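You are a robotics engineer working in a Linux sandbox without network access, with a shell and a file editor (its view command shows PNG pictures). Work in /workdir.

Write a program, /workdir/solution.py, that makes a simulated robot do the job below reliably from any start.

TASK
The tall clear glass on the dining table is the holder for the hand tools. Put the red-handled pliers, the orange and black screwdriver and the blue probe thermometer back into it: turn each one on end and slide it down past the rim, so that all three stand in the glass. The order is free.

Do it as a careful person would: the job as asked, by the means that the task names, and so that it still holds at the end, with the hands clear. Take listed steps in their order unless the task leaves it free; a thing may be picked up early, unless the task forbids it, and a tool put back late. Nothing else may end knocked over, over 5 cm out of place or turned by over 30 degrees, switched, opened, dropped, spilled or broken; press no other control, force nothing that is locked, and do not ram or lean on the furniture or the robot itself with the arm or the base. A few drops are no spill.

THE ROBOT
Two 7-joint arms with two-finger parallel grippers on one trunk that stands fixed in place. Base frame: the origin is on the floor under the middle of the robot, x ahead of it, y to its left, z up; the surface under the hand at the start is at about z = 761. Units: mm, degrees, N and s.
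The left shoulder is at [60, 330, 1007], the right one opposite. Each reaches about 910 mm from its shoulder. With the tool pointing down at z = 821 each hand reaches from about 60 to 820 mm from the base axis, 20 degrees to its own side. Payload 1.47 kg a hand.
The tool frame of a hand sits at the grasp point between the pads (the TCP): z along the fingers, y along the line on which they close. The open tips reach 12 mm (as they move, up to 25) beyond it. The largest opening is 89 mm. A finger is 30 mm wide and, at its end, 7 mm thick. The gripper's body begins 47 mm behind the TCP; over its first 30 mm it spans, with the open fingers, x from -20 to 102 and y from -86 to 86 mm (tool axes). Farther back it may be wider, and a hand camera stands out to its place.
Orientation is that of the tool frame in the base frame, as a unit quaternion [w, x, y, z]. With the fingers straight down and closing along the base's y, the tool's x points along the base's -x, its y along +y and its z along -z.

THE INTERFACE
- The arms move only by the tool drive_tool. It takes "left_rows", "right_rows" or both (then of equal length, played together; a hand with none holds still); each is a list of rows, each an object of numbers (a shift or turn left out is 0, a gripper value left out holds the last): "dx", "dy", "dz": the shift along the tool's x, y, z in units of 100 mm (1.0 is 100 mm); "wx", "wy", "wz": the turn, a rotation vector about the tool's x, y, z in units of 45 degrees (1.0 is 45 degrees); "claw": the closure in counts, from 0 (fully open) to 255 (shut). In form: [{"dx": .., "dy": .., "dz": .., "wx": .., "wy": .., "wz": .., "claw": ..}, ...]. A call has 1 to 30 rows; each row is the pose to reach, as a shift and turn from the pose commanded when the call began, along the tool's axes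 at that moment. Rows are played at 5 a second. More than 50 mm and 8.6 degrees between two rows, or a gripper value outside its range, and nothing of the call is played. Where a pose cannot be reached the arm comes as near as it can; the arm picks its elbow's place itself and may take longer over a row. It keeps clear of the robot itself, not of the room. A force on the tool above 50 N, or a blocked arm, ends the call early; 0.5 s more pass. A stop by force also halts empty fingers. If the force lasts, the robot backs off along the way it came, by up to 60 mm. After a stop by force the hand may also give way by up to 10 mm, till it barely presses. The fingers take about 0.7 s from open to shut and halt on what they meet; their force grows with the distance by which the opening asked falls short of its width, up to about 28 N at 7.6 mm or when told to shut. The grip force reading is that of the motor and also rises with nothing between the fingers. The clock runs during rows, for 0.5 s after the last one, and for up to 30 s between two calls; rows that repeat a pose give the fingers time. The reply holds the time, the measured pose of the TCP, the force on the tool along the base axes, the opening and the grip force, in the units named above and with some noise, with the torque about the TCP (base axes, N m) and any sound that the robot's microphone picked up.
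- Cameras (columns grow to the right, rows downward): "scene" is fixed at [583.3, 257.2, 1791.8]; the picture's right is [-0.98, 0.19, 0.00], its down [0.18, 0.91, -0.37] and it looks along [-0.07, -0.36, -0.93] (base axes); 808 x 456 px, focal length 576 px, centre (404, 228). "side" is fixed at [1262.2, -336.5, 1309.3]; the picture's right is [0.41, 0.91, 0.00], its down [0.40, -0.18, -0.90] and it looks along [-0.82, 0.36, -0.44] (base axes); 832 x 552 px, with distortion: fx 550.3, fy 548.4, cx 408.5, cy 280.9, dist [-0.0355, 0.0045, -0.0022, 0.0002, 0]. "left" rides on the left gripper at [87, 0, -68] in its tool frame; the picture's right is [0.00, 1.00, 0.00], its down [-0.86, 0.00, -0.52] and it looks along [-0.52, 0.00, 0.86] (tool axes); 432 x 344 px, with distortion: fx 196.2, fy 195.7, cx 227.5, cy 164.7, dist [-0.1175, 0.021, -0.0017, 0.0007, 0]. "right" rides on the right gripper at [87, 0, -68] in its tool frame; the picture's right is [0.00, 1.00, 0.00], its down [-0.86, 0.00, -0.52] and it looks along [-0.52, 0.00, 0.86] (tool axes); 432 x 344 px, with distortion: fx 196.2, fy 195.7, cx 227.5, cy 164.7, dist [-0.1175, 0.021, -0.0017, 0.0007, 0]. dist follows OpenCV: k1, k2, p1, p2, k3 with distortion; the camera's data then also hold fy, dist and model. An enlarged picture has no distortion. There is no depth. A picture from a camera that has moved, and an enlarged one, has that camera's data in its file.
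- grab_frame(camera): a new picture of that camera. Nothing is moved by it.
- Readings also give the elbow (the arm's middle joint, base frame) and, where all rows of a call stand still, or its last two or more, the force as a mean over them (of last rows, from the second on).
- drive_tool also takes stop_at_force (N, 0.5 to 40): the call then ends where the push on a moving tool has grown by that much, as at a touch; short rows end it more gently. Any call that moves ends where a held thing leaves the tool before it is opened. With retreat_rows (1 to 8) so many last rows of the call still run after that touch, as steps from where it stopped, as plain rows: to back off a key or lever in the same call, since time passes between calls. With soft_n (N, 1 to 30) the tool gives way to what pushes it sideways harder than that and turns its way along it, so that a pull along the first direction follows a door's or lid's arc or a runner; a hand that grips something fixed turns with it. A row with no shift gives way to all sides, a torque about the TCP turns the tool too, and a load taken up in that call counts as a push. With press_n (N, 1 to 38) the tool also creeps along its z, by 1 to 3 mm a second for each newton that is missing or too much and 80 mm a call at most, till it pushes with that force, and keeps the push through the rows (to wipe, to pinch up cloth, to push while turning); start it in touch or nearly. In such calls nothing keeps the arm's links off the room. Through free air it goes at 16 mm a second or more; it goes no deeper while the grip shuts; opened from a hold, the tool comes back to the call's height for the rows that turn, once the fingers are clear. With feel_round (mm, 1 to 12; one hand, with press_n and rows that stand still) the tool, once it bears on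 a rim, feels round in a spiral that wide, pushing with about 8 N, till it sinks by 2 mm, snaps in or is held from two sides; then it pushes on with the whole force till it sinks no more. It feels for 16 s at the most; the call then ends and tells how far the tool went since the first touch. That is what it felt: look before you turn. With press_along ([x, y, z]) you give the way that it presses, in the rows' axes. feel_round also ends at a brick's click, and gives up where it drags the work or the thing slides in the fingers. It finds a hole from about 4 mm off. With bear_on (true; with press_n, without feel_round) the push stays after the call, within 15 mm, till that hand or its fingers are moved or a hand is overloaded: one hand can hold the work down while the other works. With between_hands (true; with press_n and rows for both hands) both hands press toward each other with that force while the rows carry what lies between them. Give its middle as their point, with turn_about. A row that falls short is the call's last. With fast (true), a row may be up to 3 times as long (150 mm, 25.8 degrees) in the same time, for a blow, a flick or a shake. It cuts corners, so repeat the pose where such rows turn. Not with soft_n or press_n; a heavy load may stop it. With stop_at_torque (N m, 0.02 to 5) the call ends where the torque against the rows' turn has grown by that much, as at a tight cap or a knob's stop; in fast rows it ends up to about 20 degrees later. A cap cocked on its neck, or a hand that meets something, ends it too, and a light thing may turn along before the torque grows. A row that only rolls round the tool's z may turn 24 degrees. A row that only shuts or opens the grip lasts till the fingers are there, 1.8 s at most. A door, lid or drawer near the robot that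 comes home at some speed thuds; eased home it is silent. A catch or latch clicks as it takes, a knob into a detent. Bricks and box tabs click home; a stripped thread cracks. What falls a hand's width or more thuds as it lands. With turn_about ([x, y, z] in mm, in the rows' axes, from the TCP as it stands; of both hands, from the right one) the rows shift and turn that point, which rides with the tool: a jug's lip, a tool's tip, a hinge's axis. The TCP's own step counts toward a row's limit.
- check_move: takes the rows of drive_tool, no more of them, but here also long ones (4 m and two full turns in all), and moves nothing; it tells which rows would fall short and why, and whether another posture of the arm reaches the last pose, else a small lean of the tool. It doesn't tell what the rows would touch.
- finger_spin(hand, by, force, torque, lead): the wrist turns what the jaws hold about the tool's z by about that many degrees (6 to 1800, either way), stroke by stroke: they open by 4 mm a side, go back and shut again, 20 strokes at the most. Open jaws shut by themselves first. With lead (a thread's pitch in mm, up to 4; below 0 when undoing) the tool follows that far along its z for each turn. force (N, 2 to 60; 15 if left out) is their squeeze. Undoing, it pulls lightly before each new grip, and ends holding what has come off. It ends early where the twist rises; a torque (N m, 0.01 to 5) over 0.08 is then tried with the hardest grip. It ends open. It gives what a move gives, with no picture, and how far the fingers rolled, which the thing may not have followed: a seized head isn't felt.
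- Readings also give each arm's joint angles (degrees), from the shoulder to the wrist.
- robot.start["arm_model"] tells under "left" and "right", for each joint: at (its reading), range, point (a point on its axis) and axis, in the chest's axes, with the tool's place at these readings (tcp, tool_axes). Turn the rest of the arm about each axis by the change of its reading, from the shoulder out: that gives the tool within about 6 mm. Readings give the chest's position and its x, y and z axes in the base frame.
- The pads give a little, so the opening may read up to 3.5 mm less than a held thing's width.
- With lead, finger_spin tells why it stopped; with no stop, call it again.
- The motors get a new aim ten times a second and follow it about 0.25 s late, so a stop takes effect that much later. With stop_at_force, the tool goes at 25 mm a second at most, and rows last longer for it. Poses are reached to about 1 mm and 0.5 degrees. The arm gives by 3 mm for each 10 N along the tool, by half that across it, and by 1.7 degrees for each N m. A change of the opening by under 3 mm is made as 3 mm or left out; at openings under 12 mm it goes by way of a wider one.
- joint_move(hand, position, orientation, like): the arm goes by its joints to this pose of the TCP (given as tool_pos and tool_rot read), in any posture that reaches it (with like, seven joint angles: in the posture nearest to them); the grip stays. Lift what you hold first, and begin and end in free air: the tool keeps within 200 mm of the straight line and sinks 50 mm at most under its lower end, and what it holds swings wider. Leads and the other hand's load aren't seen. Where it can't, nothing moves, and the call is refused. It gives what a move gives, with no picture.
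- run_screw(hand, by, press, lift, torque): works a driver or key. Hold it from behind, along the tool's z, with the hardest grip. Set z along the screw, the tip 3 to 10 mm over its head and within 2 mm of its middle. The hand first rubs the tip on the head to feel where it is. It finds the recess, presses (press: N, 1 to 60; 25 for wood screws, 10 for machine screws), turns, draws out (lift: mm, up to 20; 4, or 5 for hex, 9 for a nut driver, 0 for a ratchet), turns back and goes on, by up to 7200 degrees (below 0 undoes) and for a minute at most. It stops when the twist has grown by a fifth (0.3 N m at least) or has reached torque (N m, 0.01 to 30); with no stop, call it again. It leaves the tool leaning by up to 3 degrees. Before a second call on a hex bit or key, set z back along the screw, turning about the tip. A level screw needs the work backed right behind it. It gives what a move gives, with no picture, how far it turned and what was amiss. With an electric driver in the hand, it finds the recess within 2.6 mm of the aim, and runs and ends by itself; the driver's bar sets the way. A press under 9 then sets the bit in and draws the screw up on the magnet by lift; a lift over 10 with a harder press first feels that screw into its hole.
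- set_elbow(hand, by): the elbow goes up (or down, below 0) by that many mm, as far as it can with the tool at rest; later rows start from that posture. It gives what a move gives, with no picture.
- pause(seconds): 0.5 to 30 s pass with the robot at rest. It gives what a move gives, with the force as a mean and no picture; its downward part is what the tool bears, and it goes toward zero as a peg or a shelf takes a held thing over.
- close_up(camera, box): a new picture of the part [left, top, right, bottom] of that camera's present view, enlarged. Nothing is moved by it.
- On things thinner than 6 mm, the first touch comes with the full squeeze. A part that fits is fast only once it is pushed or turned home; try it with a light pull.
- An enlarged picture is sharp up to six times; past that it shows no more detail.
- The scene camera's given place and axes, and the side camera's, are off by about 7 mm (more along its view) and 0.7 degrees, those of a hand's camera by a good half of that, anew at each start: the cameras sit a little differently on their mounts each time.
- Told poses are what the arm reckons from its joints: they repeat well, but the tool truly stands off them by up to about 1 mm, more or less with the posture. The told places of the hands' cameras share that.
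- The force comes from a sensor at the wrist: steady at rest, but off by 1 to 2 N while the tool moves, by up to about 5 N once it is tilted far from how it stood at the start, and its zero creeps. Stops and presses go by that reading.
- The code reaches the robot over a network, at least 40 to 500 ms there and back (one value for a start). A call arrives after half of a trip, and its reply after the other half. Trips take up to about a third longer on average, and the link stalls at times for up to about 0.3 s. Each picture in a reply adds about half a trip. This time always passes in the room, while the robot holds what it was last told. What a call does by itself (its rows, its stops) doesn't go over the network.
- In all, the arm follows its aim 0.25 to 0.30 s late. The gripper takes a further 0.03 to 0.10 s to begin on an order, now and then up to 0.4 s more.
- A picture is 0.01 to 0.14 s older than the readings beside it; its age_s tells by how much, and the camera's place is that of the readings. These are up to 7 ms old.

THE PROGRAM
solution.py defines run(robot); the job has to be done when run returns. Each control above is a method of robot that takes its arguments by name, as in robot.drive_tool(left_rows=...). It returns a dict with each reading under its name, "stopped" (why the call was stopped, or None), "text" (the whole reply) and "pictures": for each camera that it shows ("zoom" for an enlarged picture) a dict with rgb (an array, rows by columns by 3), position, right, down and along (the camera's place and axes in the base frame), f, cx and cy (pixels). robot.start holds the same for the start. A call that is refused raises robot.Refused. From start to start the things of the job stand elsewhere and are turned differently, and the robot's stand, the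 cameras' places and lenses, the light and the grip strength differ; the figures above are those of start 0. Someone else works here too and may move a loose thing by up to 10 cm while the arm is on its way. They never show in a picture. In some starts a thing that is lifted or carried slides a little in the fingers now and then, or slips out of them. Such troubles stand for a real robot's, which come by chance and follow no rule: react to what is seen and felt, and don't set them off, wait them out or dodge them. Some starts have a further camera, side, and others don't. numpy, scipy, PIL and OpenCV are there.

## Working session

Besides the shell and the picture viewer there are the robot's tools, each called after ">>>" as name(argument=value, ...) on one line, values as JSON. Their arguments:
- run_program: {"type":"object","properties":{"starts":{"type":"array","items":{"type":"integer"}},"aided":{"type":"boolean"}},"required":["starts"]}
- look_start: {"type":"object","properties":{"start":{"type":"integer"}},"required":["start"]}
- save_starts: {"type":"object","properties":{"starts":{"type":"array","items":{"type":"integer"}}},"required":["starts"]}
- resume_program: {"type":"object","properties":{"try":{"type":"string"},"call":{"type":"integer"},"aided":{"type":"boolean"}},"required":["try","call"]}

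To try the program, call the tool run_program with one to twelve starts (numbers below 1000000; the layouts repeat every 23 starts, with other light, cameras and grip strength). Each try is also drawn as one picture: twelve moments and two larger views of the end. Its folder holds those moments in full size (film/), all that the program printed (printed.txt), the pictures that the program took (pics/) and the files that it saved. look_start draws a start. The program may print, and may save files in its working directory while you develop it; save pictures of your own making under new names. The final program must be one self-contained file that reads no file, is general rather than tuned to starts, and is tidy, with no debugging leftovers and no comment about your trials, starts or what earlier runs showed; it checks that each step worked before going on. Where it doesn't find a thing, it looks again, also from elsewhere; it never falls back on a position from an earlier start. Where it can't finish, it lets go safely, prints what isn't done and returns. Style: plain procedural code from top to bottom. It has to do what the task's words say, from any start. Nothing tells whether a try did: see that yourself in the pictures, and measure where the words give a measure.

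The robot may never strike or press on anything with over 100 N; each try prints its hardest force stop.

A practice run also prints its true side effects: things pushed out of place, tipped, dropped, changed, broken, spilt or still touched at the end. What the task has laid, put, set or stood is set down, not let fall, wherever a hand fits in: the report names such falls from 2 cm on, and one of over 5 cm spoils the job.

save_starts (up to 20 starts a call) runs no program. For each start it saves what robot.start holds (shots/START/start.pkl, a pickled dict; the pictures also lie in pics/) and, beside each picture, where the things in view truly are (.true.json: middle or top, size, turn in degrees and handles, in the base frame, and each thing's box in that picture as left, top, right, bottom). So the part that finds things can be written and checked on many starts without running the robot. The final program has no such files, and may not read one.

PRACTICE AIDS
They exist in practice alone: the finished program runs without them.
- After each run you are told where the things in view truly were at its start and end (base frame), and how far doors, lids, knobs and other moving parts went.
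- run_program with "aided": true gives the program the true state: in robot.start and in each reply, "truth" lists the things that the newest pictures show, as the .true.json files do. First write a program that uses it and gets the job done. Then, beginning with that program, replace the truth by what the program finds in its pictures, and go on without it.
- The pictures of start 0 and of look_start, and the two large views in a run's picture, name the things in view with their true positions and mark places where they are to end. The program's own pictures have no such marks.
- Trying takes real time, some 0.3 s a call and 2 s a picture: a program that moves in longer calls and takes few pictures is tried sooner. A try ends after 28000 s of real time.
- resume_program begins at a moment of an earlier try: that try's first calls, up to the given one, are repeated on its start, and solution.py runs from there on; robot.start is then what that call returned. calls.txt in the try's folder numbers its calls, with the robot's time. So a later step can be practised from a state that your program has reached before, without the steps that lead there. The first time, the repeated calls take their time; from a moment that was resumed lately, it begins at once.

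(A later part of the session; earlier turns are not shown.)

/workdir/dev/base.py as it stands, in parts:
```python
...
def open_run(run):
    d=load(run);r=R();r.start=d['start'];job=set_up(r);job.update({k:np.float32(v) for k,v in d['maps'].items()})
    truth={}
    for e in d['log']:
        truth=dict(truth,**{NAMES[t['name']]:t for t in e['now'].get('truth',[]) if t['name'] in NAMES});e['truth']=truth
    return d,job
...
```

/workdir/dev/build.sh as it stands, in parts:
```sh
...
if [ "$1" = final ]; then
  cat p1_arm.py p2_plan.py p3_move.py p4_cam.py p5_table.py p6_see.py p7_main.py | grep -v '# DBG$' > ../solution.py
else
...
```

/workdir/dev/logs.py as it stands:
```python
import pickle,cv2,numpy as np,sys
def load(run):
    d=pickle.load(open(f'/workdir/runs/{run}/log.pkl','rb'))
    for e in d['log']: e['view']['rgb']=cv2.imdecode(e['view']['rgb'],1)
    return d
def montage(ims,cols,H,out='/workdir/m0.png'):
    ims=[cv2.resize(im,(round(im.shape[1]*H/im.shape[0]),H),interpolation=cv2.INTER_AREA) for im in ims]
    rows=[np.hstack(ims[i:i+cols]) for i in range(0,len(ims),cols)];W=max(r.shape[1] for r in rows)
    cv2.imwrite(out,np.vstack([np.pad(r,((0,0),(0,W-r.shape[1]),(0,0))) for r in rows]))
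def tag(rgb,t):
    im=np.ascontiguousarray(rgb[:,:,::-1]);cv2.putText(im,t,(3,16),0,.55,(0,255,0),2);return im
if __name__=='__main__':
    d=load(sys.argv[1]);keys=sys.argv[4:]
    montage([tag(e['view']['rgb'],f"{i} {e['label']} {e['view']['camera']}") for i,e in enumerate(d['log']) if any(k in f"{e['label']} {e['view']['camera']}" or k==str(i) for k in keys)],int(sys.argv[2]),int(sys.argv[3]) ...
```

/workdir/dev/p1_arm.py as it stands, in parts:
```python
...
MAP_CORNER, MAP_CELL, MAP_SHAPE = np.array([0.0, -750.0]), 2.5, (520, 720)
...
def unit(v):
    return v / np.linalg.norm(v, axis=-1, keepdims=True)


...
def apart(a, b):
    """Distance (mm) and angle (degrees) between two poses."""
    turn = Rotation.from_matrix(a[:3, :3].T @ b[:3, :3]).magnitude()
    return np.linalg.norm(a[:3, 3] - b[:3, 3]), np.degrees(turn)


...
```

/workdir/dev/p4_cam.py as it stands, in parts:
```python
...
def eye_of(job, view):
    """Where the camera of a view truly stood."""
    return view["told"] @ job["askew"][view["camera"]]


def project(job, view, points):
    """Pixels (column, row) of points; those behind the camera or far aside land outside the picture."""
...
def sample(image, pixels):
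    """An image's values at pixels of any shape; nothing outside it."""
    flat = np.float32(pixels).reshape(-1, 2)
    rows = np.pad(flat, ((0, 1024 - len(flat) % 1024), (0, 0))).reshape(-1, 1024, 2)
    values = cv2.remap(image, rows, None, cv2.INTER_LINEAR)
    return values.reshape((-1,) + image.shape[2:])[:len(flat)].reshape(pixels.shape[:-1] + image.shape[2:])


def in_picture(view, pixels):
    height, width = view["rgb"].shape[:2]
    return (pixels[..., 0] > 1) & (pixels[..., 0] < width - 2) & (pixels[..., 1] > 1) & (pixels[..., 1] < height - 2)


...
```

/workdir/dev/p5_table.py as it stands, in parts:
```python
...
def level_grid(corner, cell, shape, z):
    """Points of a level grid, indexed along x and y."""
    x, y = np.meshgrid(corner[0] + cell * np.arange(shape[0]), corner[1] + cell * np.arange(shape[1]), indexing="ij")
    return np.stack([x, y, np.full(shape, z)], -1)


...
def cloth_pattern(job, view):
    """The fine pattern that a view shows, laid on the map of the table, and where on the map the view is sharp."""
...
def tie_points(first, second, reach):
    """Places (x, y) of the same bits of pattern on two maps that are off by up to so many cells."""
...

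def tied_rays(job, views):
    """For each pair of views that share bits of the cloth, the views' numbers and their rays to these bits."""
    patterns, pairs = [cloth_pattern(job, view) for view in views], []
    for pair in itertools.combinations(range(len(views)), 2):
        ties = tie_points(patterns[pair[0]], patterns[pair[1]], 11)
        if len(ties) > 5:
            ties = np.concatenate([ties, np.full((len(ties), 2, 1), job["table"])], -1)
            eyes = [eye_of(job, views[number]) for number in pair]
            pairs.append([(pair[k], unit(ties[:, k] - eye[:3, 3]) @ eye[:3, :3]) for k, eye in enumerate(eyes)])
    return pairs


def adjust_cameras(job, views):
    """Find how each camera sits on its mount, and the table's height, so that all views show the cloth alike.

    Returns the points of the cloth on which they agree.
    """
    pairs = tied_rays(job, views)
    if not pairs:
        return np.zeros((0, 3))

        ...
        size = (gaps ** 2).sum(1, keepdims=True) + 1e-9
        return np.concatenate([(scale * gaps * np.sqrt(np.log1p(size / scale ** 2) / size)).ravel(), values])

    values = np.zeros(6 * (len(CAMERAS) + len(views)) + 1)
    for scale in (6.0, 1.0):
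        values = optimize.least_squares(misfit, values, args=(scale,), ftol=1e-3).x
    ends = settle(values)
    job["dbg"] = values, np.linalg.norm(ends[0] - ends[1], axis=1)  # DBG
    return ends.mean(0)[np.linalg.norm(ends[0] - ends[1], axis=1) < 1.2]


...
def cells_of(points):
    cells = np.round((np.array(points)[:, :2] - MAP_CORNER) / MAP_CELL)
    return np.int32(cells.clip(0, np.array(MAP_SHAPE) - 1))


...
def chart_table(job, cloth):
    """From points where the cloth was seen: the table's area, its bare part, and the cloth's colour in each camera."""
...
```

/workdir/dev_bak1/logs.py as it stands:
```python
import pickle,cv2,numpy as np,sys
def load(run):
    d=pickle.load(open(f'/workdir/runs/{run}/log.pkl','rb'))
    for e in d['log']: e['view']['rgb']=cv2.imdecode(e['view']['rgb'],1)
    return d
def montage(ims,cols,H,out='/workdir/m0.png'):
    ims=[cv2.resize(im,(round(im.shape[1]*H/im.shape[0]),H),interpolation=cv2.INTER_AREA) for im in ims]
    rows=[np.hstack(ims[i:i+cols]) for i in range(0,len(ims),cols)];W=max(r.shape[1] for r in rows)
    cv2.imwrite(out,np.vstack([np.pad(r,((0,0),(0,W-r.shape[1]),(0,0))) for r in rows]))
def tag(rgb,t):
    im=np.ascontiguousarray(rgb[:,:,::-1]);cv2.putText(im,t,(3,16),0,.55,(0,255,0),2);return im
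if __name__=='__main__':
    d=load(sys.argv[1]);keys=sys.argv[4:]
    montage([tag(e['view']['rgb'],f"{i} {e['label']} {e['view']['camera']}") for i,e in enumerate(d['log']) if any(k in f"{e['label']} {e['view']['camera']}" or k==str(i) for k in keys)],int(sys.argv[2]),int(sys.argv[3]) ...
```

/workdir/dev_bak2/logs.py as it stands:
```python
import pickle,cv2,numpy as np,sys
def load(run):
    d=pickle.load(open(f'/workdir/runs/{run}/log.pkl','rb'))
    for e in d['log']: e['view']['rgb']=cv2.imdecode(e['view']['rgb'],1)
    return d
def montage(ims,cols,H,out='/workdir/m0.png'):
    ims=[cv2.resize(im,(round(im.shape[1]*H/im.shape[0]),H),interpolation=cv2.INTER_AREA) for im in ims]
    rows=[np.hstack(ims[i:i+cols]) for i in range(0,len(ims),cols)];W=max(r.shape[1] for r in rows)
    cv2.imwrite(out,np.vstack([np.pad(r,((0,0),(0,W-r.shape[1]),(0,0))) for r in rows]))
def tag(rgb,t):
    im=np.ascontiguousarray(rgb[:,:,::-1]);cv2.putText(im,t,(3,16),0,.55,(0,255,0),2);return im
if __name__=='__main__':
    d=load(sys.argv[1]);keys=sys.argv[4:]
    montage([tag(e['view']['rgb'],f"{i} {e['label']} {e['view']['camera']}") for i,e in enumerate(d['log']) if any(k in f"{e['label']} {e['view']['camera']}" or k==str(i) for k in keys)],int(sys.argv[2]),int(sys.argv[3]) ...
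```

>>> run_program(starts=[6,13,18,19,20,21,7,11,15,16,22,14], aided=true)

```text
start 6: the program ran to its end; ended at 179 s after 171 calls; force stops 0; side effects: none; picture: runs/011_start6/film.png
truly, at the start (base frame, mm): probe thermometer middle [585.0, 205.0, 769.0], turned -142.0 degrees; pint glass middle [799.0, -13.0, 836.0], turned 90.0 degrees; pliers middle [340.0, -142.0, 769.0], turned -179.0 degrees; cross screwdriver middle [782.0, 387.0, 776.0], turned -41.0 degrees
truly, at the end (base frame, mm): probe thermometer middle [779.0, -12.0, 877.0], turned 62.0 degrees; pint glass middle [799.0, -13.0, 836.0], turned 90.0 degrees; pliers middle [796.0, -1.0, 856.0], turned -39.0 degrees; cross screwdriver middle [801.0, -12.0, 869.0], turned -179.0 degrees; probe thermometer button middle [764.0, -19.0, 968.0], slid to -0.0 (shut 0.0, open 3.0); kitchen roll middle [998.0, -202.0, 878.0], turned 45.0 degrees
truly, parts that move: probe thermometer button slides from 0 (shut) to 3 (open) mm: -0 at the start, -0 to -0 on the way, -0 at the end
robot time 179 s, real 338 s, 90 pictures

start 13: the program ran to its end; ended at 318 s after 266 calls; force stops 0; side effects: none; picture: runs/011_start13/film.png
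truly, at the start (base frame, mm): probe thermometer middle [587.0, 45.0, 769.0], turned -171.0 degrees; pint glass middle [738.0, -49.0, 836.0], turned 62.0 degrees; pliers middle [611.0, -217.0, 769.0], turned 61.0 degrees; cross screwdriver middle [828.0, 227.0, 776.0], turned 140.0 degrees
truly, at the end (base frame, mm): probe thermometer middle [716.0, -49.0, 877.0], turned 68.0 degrees; pint glass middle [737.0, -49.0, 836.0], turned 62.0 degrees; pliers middle [742.0, -38.0, 856.0], turned -95.0 degrees; cross screwdriver middle [740.0, -51.0, 869.0], turned -167.0 degrees; probe thermometer button middle [703.0, -56.0, 968.0], slid to -0.0 (shut 0.0, open 3.0)
truly, parts that move: probe thermometer button slides from 0 (shut) to 3 (open) mm: -0 at the start, -0 to -0 on the way, -0 at the end
The pliers slipped out of the fingers.
The thermometer slipped out of the fingers.
joint_move was refused: it found no way there; nothing moved
robot time 317 s, real 588 s, 130 pictures

start 18: the program ran to its end; ended at 339 s after 259 calls; force stops 0; side effects: none; picture: runs/011_start18/film.png
truly, at the start (base frame, mm): probe thermometer middle [578.0, 89.0, 769.0], turned 156.0 degrees; pint glass middle [870.0, -122.0, 836.0], turned 86.0 degrees; pliers middle [493.0, -212.0, 769.0], turned 108.0 degrees; cross screwdriver middle [868.0, 278.0, 776.0], turned 68.0 degrees
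truly, at the end (base frame, mm): probe thermometer middle [849.0, -121.0, 877.0], turned 77.0 degrees; pint glass middle [870.0, -122.0, 836.0], turned 85.0 degrees; pliers middle [868.0, -112.0, 856.0], turned -39.0 degrees; cross screwdriver middle [872.0, -124.0, 869.0], turned 169.0 degrees; probe thermometer button middle [838.0, -127.0, 968.0], slid to -0.0 (shut 0.0, open 3.0); kitchen roll middle [998.0, -344.0, 878.0], turned 45.0 degrees; kitchen roll holder middle [1006.0, -347.0, 930.0], turned 45.0 degrees
truly, parts that move: probe thermometer button slides from 0 (shut) to 3 (open) mm: -0 at the start, -0 to -0 on the way, -0 at the end
The thermometer slipped out of the fingers.
The thermometer slipped out of the fingers.
robot time 337 s, real 612 s, 130 pictures

start 19: the program ran to its end; ended at 533 s after 383 calls; force stops 0; side effects: none; picture: runs/011_start19/film.png
truly, at the start (base frame, mm): probe thermometer middle [471.0, -61.0, 769.0], turned 31.0 degrees; pint glass middle [795.0, -33.0, 836.0], turned -17.0 degrees; pliers middle [431.0, -232.0, 769.0], turned 40.0 degrees; cross screwdriver middle [747.0, 195.0, 776.0], turned 116.0 degrees; probe thermometer button middle [393.0, -108.0, 779.0], slid to -0.0 (shut 0.0, open 3.0)
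truly, at the end (base frame, mm): probe thermometer middle [777.0, -30.0, 877.0], turned 84.0 degrees; pint glass middle [795.0, -33.0, 836.0], turned -17.0 degrees; pliers middle [795.0, -21.0, 856.0], turned -44.0 degrees; cross screwdriver middle [797.0, -34.0, 869.0], turned 169.0 degrees; probe thermometer button middle [766.0, -37.0, 968.0], slid to -0.0 (shut 0.0, open 3.0)
truly, parts that move: probe thermometer button slides from 0 (shut) to 3 (open) mm: -0 at the start, -0 to -0 on the way, -0 at the end
The thermometer slipped out of the fingers.
The thermometer slipped out of the fingers.
The thermometer slipped out of the fingers.
The thermometer slipped out of the fingers.
The thermometer slipped out of the fingers.
robot time 530 s, real 936 s, 182 pictures

start 20: the program ran to its end; ended at 178 s after 183 calls; force stops 0; side effects: none; picture: runs/011_start20/film.png
truly, at the start (base frame, mm): probe thermometer middle [647.0, 145.0, 769.0], turned 72.0 degrees; pint glass middle [789.0, 96.0, 836.0], turned -25.0 degrees; pliers middle [466.0, -163.0, 769.0], turned 17.0 degrees; cross screwdriver middle [813.0, 290.0, 776.0], turned -93.0 degrees
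truly, at the end (base frame, mm): probe thermometer middle [769.0, 88.0, 877.0], turned 89.0 degrees; pint glass middle [789.0, 96.0, 836.0], turned -25.0 degrees; pliers middle [781.0, 106.0, 856.0], turned 1.0 degrees; cross screwdriver middle [901.0, 273.0, 776.0], turned -97.0 degrees; probe thermometer button middle [760.0, 75.0, 968.0], slid to -0.0 (shut 0.0, open 3.0)
truly, parts that move: probe thermometer button slides from 0 (shut) to 3 (open) mm: -0 at the start, -0 to -0 on the way, -0 at the end
No way was found to take the screwdriver.
No way was found to take the screwdriver.
No way was found to take the screwdriver.
No way was found to take the screwdriver.
No way was found to take the screwdriver.
No way was found to take the screwdriver.
No way was found to take the screwdriver.
Not done: the screwdriver is not seen to stand in the glass.
robot time 178 s, real 394 s, 113 pictures

start 21: the program ran to its end; ended at 527 s after 439 calls; force stops 0; side effects: screwdriver on the floor; screwdriver was dropped, not set down; picture: runs/011_start21/film.png
truly, at the start (base frame, mm): probe thermometer middle [685.0, 153.0, 769.0], turned 68.0 degrees; pint glass middle [754.0, -1.0, 836.0], turned 53.0 degrees; pliers middle [465.0, -182.0, 769.0], turned -98.0 degrees; cross screwdriver middle [786.0, 276.0, 776.0], turned 135.0 degrees
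truly, at the end (base frame, mm): probe thermometer middle [745.0, -9.0, 877.0], turned 150.0 degrees; pint glass middle [754.0, -1.0, 836.0], turned 53.0 degrees; pliers middle [751.0, 8.0, 855.0], turned -43.0 degrees; cross screwdriver middle [612.0, 56.0, 12.0], turned 85.0 degrees
truly, parts that move: probe thermometer button slides from 0 (shut) to 3 (open) mm: -0 at the start, -0 to -0 on the way, -0 at the end
joint_move was refused: it found no way there; nothing moved
joint_move was refused: it found no way there; nothing moved
Not done: the screwdriver is not seen to stand in the glass.
robot time 525 s, real 1079 s, 209 pictures

start 7: the program ran to its end; ended at 250 s after 225 calls; force stops 0; side effects: none; picture: runs/011_start7/film.png
truly, at the start (base frame, mm): probe thermometer middle [503.0, -32.0, 769.0], turned -138.0 degrees; pint glass middle [923.0, -207.0, 836.0], turned -10.0 degrees; pliers middle [362.0, -197.0, 769.0], turned -49.0 degrees; cross screwdriver middle [801.0, -15.0, 776.0], turned -147.0 degrees; probe thermometer button middle [571.0, 30.0, 779.0], slid to -0.0 (shut 0.0, open 3.0)
truly, at the end (base frame, mm): probe thermometer middle [910.0, -213.0, 874.0], turned 106.0 degrees; pint glass middle [923.0, -207.0, 836.0], turned -10.0 degrees; pliers middle [922.0, -195.0, 856.0], turned -68.0 degrees; cross screwdriver middle [924.0, -207.0, 868.0], turned 170.0 degrees; probe thermometer button middle [906.0, -231.0, 965.0], slid to -0.0 (shut 0.0, open 3.0); kitchen roll middle [1034.0, -309.0, 878.0], turned 45.0 degrees; kitchen roll holder middle [1041.0, -312.0, 930.0], turned 45.0 degrees
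truly, parts that move: probe thermometer button slides from 0 (shut) to 3 (open) mm: -0 at the start, -0 to -0 on the way, -0 at the end
joint_move was refused: it found no way there; nothing moved
robot time 249 s, real 478 s, 116 pictures

start 11: the program ran to its end; ended at 252 s after 195 calls; force stops 0; side effects: none; picture: runs/011_start11/film.png
truly, at the start (base frame, mm): probe thermometer middle [306.0, 363.0, 769.0], turned 111.0 degrees; pint glass middle [448.0, 303.0, 836.0], turned 20.0 degrees; pliers middle [339.0, 112.0, 769.0], turned -136.0 degrees; cross screwdriver middle [344.0, 693.0, 776.0], turned -125.0 degrees; probe thermometer button middle [339.0, 278.0, 779.0], slid to -0.0 (shut 0.0, open 3.0)
truly, at the end (base frame, mm): probe thermometer middle [378.0, 333.0, 769.0], turned 106.0 degrees; pint glass middle [448.0, 303.0, 836.0], turned 20.0 degrees; pliers middle [439.0, 312.0, 856.0], turned -26.0 degrees; cross screwdriver middle [445.0, 282.0, 872.0], turned 149.0 degrees
truly, parts that move: probe thermometer button slides from 0 (shut) to 3 (open) mm: -0 at the start, -0 to -0 on the way, -0 at the end
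No way was found to take the thermometer.
No way was found to take the thermometer.
No way was found to take the thermometer.
No way was found to take the thermometer.
No way was found to take the thermometer.
No way was found to take the thermometer.
No way was found to take the thermometer.
Not done: the thermometer is not seen to stand in the glass.
robot time 252 s, real 445 s, 114 pictures

start 15: the program ran to its end; ended at 250 s after 224 calls; force stops 0; side effects: none; picture: runs/011_start15/film.png
truly, at the start (base frame, mm): probe thermometer middle [323.0, 425.0, 769.0], turned 85.0 degrees; pint glass middle [546.0, 508.0, 836.0], turned 138.0 degrees; pliers middle [371.0, 99.0, 769.0], turned 120.0 degrees; cross screwdriver middle [404.0, 741.0, 776.0], turned 85.0 degrees; probe thermometer button middle [315.0, 333.0, 779.0], slid to -0.0 (shut 0.0, open 3.0)
truly, at the end (base frame, mm): probe thermometer middle [542.0, 494.0, 875.0], turned 153.0 degrees; pint glass middle [546.0, 508.0, 836.0], turned 138.0 degrees; pliers middle [542.0, 517.0, 855.0], turned -38.0 degrees; cross screwdriver middle [546.0, 510.0, 869.0], turned -121.0 degrees; probe thermometer button middle [552.0, 478.0, 965.0], slid to -0.0 (shut 0.0, open 3.0)
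truly, parts that move: probe thermometer button slides from 0 (shut) to 3 (open) mm: -0 at the start, -0 to -0 on the way, -0 at the end
The pliers slipped out of the fingers.
joint_move was refused: it found no way there; nothing moved
joint_move was refused: it found no way there; nothing moved
robot time 250 s, real 470 s, 111 pictures

start 16: the program ran to its end; ended at 357 s after 259 calls; force stops 0; side effects: none; picture: runs/011_start16/film.png
truly, at the start (base frame, mm): probe thermometer middle [675.0, 42.0, 769.0], turned -47.0 degrees; pint glass middle [899.0, -41.0, 836.0], turned -155.0 degrees; pliers middle [399.0, -256.0, 769.0], turned 78.0 degrees; cross screwdriver middle [902.0, 312.0, 776.0], turned 54.0 degrees
truly, at the end (base frame, mm): probe thermometer middle [885.0, -48.0, 877.0], turned 99.0 degrees; pint glass middle [899.0, -41.0, 836.0], turned -155.0 degrees; pliers middle [897.0, -29.0, 856.0], turned -37.0 degrees; cross screwdriver middle [900.0, -39.0, 869.0], turned -154.0 degrees; probe thermometer button middle [876.0, -59.0, 968.0], slid to -0.0 (shut 0.0, open 3.0); kitchen roll middle [1034.0, -309.0, 878.0], turned 45.0 degrees
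truly, parts that move: probe thermometer button slides from 0 (shut) to 3 (open) mm: -0 at the start, -0 to -0 on the way, -0 at the end
joint_move was refused: it found no way there; nothing moved
The screwdriver slipped out of the fingers.
The thermometer slipped out of the fingers.
robot time 354 s, real 639 s, 128 pictures

start 22: the program ran to its end; ended at 350 s after 272 calls; force stops 0; side effects: none; picture: runs/011_start22/film.png
truly, at the start (base frame, mm): probe thermometer middle [696.0, 14.0, 769.0], turned -134.0 degrees; pint glass middle [823.0, -8.0, 836.0], turned -51.0 degrees; pliers middle [388.0, -128.0, 769.0], turned -150.0 degrees; cross screwdriver middle [831.0, 220.0, 776.0], turned 75.0 degrees
truly, at the end (base frame, mm): probe thermometer middle [803.0, -7.0, 877.0], turned 73.0 degrees; pint glass middle [823.0, -8.0, 836.0], turned -51.0 degrees; pliers middle [821.0, 4.0, 856.0], turned -27.0 degrees; cross screwdriver middle [825.0, -7.0, 869.0], turned -176.0 degrees; probe thermometer button middle [789.0, -17.0, 967.0], slid to -0.0 (shut 0.0, open 3.0)
truly, parts that move: probe thermometer button slides from 0 (shut) to 3 (open) mm: -0 at the start, -0 to -0 on the way, -0 at the end
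robot time 347 s, real 647 s, 140 pictures

start 14: the program ran to its end; ended at 293 s after 215 calls; force stops 0; side effects: none; picture: runs/011_start14/film.png
truly, at the start (base frame, mm): probe thermometer middle [541.0, 47.0, 769.0], turned 122.0 degrees; pint glass middle [749.0, -100.0, 836.0], turned -81.0 degrees; pliers middle [474.0, -106.0, 769.0], turned -165.0 degrees; cross screwdriver middle [728.0, 212.0, 776.0], turned 119.0 degrees
truly, at the end (base frame, mm): probe thermometer middle [731.0, -95.0, 877.0], turned 34.0 degrees; pint glass middle [749.0, -100.0, 836.0], turned -81.0 degrees; pliers middle [750.0, -89.0, 856.0], turned -51.0 degrees; cross screwdriver middle [750.0, -101.0, 869.0], turned 171.0 degrees; probe thermometer button middle [715.0, -95.0, 968.0], slid to -0.0 (shut 0.0, open 3.0)
truly, parts that move: probe thermometer button slides from 0 (shut) to 3 (open) mm: -0 at the start, -0 to -0 on the way, -0 at the end
robot time 290 s, real 530 s, 110 pictures
```

```bash
cd /workdir; cat > dev/tr.sh <<'EOF'
#!/bin/bash
# tr.sh run from to
awk -v a=${2:-0} -v b=${3:-9999} '$1+0>=a && $1+0<=b' /workdir/runs/$1/trace.txt | grep -v "lying.* \(22\|0\|None\) True" | sed 's/STOPPED drive_tool stopped in/STOP/; s/the force on the tool changed by as much.*/force/; s/PRINT *//' | cut -c1-${W:-150}
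EOF
chmod +x dev/tr.sh; dev/tr.sh 011_start21 80 400 | grep -v "stands pliers" | head -70
```

```text
  85.2 [30] STOP row 13 (left hand): force
  85.2 [30] laid pliers gap -0.6
  89.3 [35] PLAN pliers right (2, -1) 0.4 direct
 103.5 [36] lying pliers 42 True (1.0, 0) [ 397.5 -169.2] -29.9 off [5. 7. 2.] yaw 0 tilt -1/1
 115.5 [39] shut 55.2 for 55.0
 117.7 [42] held pliers True [89 69 57] w 55.2 tip moved [ 0.3 -1.   2.2] turn [-1.5 -0.4  0.2] off [5. 8. 1.] yaw 0 tilt -1/0
 122.4 [42] joint_move was refused: it found no way there; nothing moved
 125.0 [42] glided; joints off by [-12.5   0.3  13.8  -0.3   3.6  -0.1  -4.6]
 125.0 [42] joint_move was refused: it found no way there; nothing moved
 127.5 [42] glided; joints off by [-21.3   2.   26.3  -0.9   2.3  -2.1 -12.8]
 127.5 [45] held pliers True [99 79 78] w 55.2 tip moved [-0.3  3.1  2.6] turn [ 0.9 -0.2  0.6] off [ 2. -7. -0.] yaw -20 tilt 89/90
 127.5 [48] entry 0 [11. -1.  3. -0.] back 0.0 lowest 7.0 crowding 0.08
 131.8 [51] held pliers True [99 71 81] w 55.2 tip moved [-0.3  0.8 -0.1] turn [ 0.2 -0.1  0.1] off [ 3. -6. -0.] yaw 83 tilt 90/90
 131.8 [51] glass [25 59 68] off [0.6 0.7]
 135.5 [54] held pliers True [99 71 76] w 55.2 tip moved [-0.3 -0.5  0.4] turn [ 0.1 -0.  -0.2] off [ 2. -6. -1.] yaw -16 tilt 89/89
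 135.5 [54] glass [18 65 67] off [0.6 0.7]
 139.5 [57] held pliers True [98 67 78] w 55.2 tip moved [-0.2  0.6 -0.5] turn [0.1 0.2 0.2] off [ 2. -6. -0.] yaw -9 tilt 88/88
 139.5 [57] glass [34 68 63] off [0.6 0.7]
 146.2 [57] down at 7.8 lowest 8.0
 153.3 [63] PLAN screwdriver left (50.0, -15, -10) 3.3 via table
 171.6 [64] lying screwdriver 42 True (0.96, 0) [858.7 204.6] 134.9 off [ 1.  1. -4.] yaw -0 tilt 3/0
 183.6 [67] shut 32.1 for 32.5
 185.8 [70] held screwdriver True [77 58 22] w 32.1 tip moved [-1.3 -1.2 -5.6] turn [-0.4  0.6 -0.7] off [0. 0. 1.] yaw -0 tilt 3/0
 190.1 [73] held screwdriver True [72 56 40] w 32.1 tip moved [-0.5  1.9  7.1] turn [-1.3 -1.9  0.5] off [ 1.  2. -3.] yaw -1 tilt 5/1
 200.0 [78] STOP row 13 (left hand): force
 200.0 [78] laid screwdriver gap -5.0
 201.7 [78] SOUND heard thud, thud
 204.2 [83] PLAN screwdriver left (20, 1) 0.4 direct
 214.8 [84] lying screwdriver 42 False (0.03, 0) [601.9 220. ] 150.0 off [-98. 215. 760.] yaw 65 tilt 3/101
 218.4 [90] NOT STANDING screwdriver [ 9 22  0] [0 0 4]
 218.4 [90] lying screwdriver search False (0.14, 0) False
 236.7 [98] NOT STANDING screwdriver [27  1  0] [0 2 5]
 236.7 [98] lying screwdriver search False (0.1, 0) False
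 250.4 [106] NOT STANDING screwdriver [19 16  0] [1 5 1]
 250.4 [106] lying screwdriver search False (0.07, 0) False
 250.4 [106] PLAN thermometer right (10, -1) 2.9 direct
 264.2 [107] lying thermometer 42 True (0.92, 0) [646.1  54.8] 67.8 off [2. 1. 0.] yaw -0 tilt -0/0
 272.1 [114] NOT STANDING screwdriver [ 16 -10   0] [2 0 4]
 272.1 [114] lying screwdriver search False (0.14, 0) False
 295.3 [122] NOT STANDING screwdriver [26  1  0] [0 2 5]
 295.3 [122] lying screwdriver search False (0.12, 0) False
 318.5 [130] NOT STANDING screwdriver [13 -2  0] [2 3 3]
 318.5 [130] lying screwdriver search False (0.12, 0) False
 318.5 [130] PLAN thermometer left (55.0, -15, 0) 1.9 via table
 333.5 [131] lying thermometer 42 True (0.93, 0) [644.5  54.3] 67.8 off [0. 1. 0.] yaw -0 tilt -0/0
 345.4 [134] shut 32.1 for 32.0
 347.8 [137] held thermometer True [79 61 28] w 32.1 tip moved [0.  1.  1.3] turn [-1.  -0.2  0.2] off [ 1.  1. -0.] yaw -0 tilt 1/0
 351.9 [140] held thermometer True [77 74 17] w 32.1 tip moved [-1.1 -0.9  1. ] turn [-1.3 -0.5 -0.1] off [ 1.  1. -1.] yaw 0 tilt 0/1
 361.4 [145] STOP row 12 (left hand): force
 361.4 [145] laid thermometer gap -0.1
 365.3 [150] NOT STANDING screwdriver [26  0  0] [0 5]
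 365.3 [150] lying screwdriver search False (0.05, 0) False
 387.6 [158] NOT STANDING screwdriver [-1 14  0] [0 3 0]
 387.6 [158] lying screwdriver search False (0.12, 0) False
```

View /workdir/runs/011_start21/film.png

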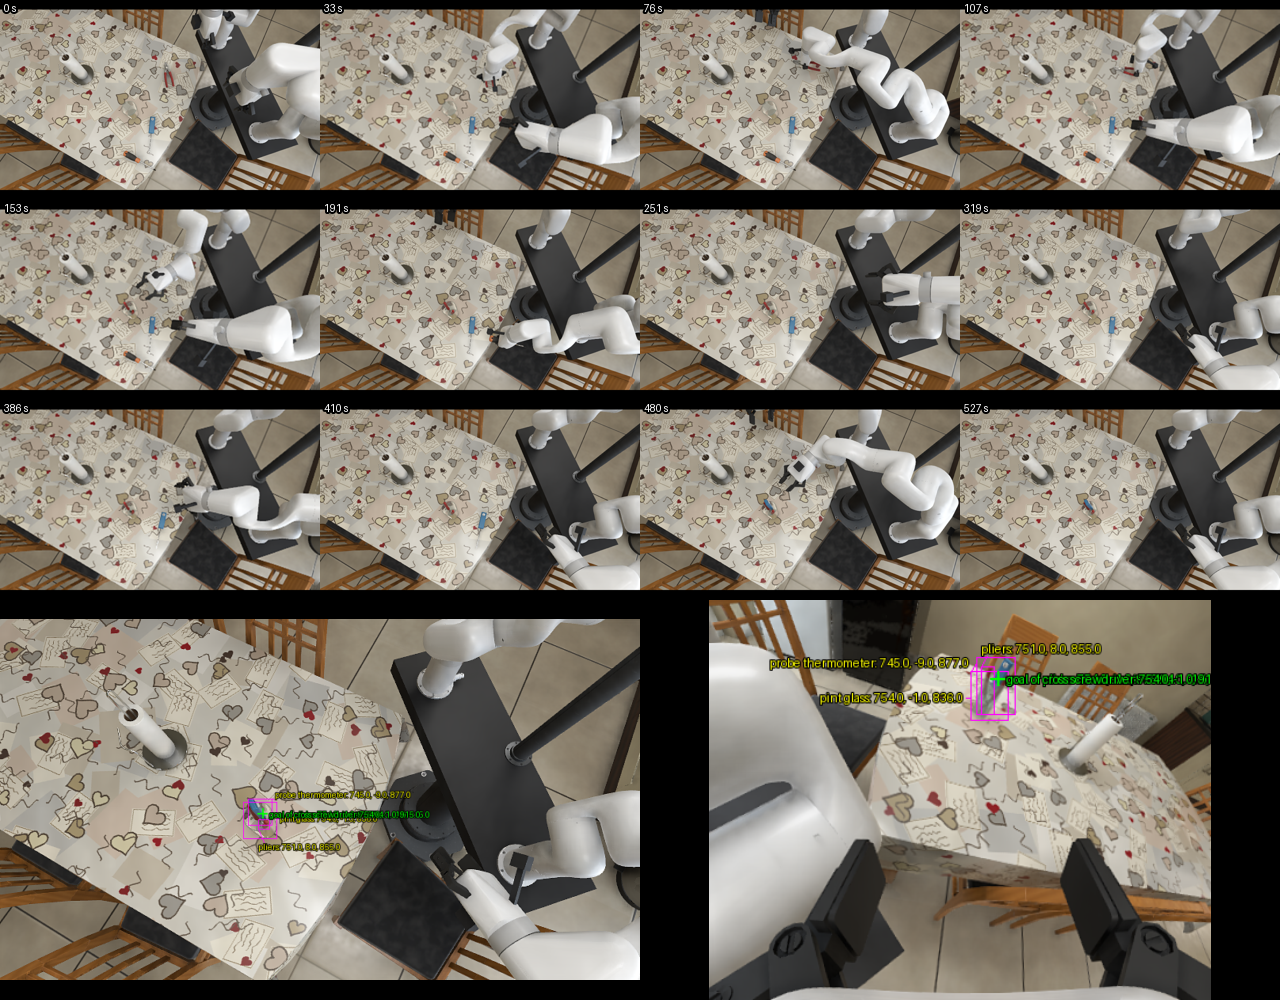

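```bash
cd /workdir; cat > dev/t_area.py <<'EOF'
exec(open('/workdir/dev/base.py').read())
ims=[]
for run in sys.argv[1:]:
    d,job=open_run(run);L=d['log']
    views=list(job['first'].values())+[e['view'] for e in L[:5]]
    adjust_cameras(job,views[:3]);cloth=adjust_cameras(job,views);chart_table(job,cloth)
    pts=level_grid(MAP_CORNER,MAP_CELL,MAP_SHAPE,job['table'])
    im=np.zeros(MAP_SHAPE+(3,),np.uint8)
    for v in [views[k] for k in (0,1,5,6,3,4,2)]:
        px=project(job,v,pts);ok=in_picture(v,px);im[ok]=sample(v['rgb'],px)[ok][:,::-1]
    im[abs(job['area'])<2.6]=(0,255,0);im[abs(job['bare']-60)<2]=(255,0,0)
    for c in cells_of(cloth): cv2.circle(im,(int(c[1]),int(c[0])),1,(0,0,255),-1)
    ims.append(np.ascontiguousarray(im[::-1,::-1]))
montage(ims,3,520)
EOF
python3 dev/t_area.py 011_start21 011_start11 011_start20 011_start16 011_start19 011_start15
```

```text
(no output)
```

View /workdir/m0.png

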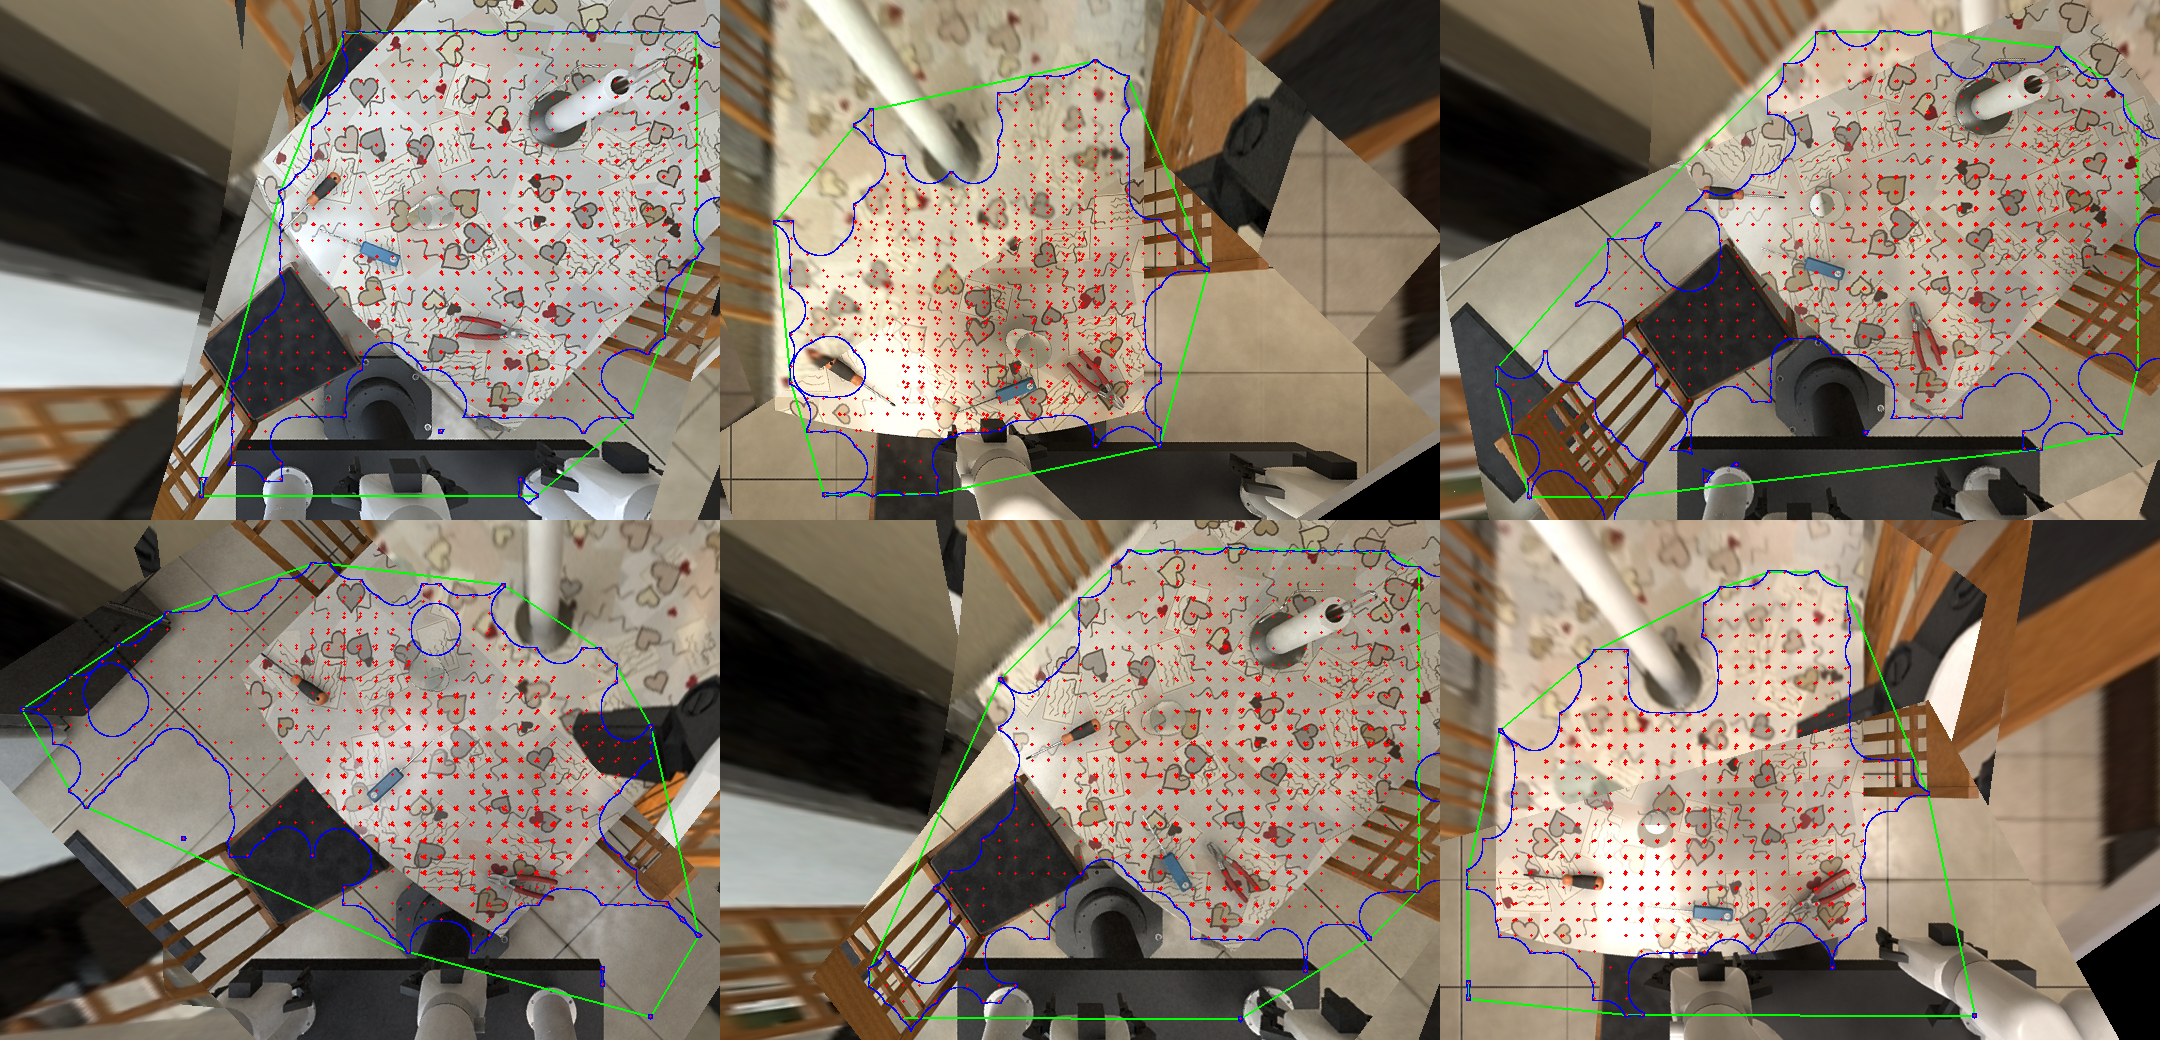

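```bash
cd /workdir; cat > dev/ed.py <<'EOF'
def edit(path):
    global s,cur
    cur='/workdir/dev/'+path;s=open(cur).read()
def rep(a,b):
    global s
    assert a in s,a
    s=s.replace(a,b);open(cur,'w').write(s)
def block(a,b,new):
    global s
    i=s.index(a);j=s.index(b,i) if b else len(s);s=s[:i]+new+s[j:];open(cur,'w').write(s)
EOF
python3 - <<'EOF'
exec(open('/workdir/dev/ed.py').read())
edit('p5_table.py')
block('def tied_rays','def adjust_cameras','''def tied_rays(job, views):
    """For each pair of views from different places that share bits of the cloth, the views' numbers and their rays to these bits."""
    patterns, pairs = [cloth_pattern(job, view) for view in views], []
    for pair in itertools.combinations(range(len(views)), 2):
        eyes = [eye_of(job, views[number]) for number in pair]
        ties = tie_points(patterns[pair[0]], patterns[pair[1]], 11) if apart(*eyes)[0] > 150 else []
        if len(ties) > 5:
            ties = np.concatenate([ties, np.full((len(ties), 2, 1), job["table"])], -1)
            pairs.append([(pair[k], unit(ties[:, k] - eye[:3, 3]) @ eye[:3, :3]) for k, eye in enumerate(eyes)])
    return pairs


''')
rep('''    return ends.mean(0)[np.linalg.norm(ends[0] - ends[1], axis=1) < 1.2]
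''','''    cloth = ends.mean(0)[np.linalg.norm(ends[0] - ends[1], axis=1) < 1.2]
    ranges = cdist(cloth, cloth)
    return cloth[((ranges > 20) & (ranges < 70)).sum(1) >= 3]
''')
EOF
python3 dev/t_area.py 011_start21 011_start11 011_start20 011_start16 011_start19 011_start15 011_start7 011_start13 011_start6
```

```text
(no output)
```

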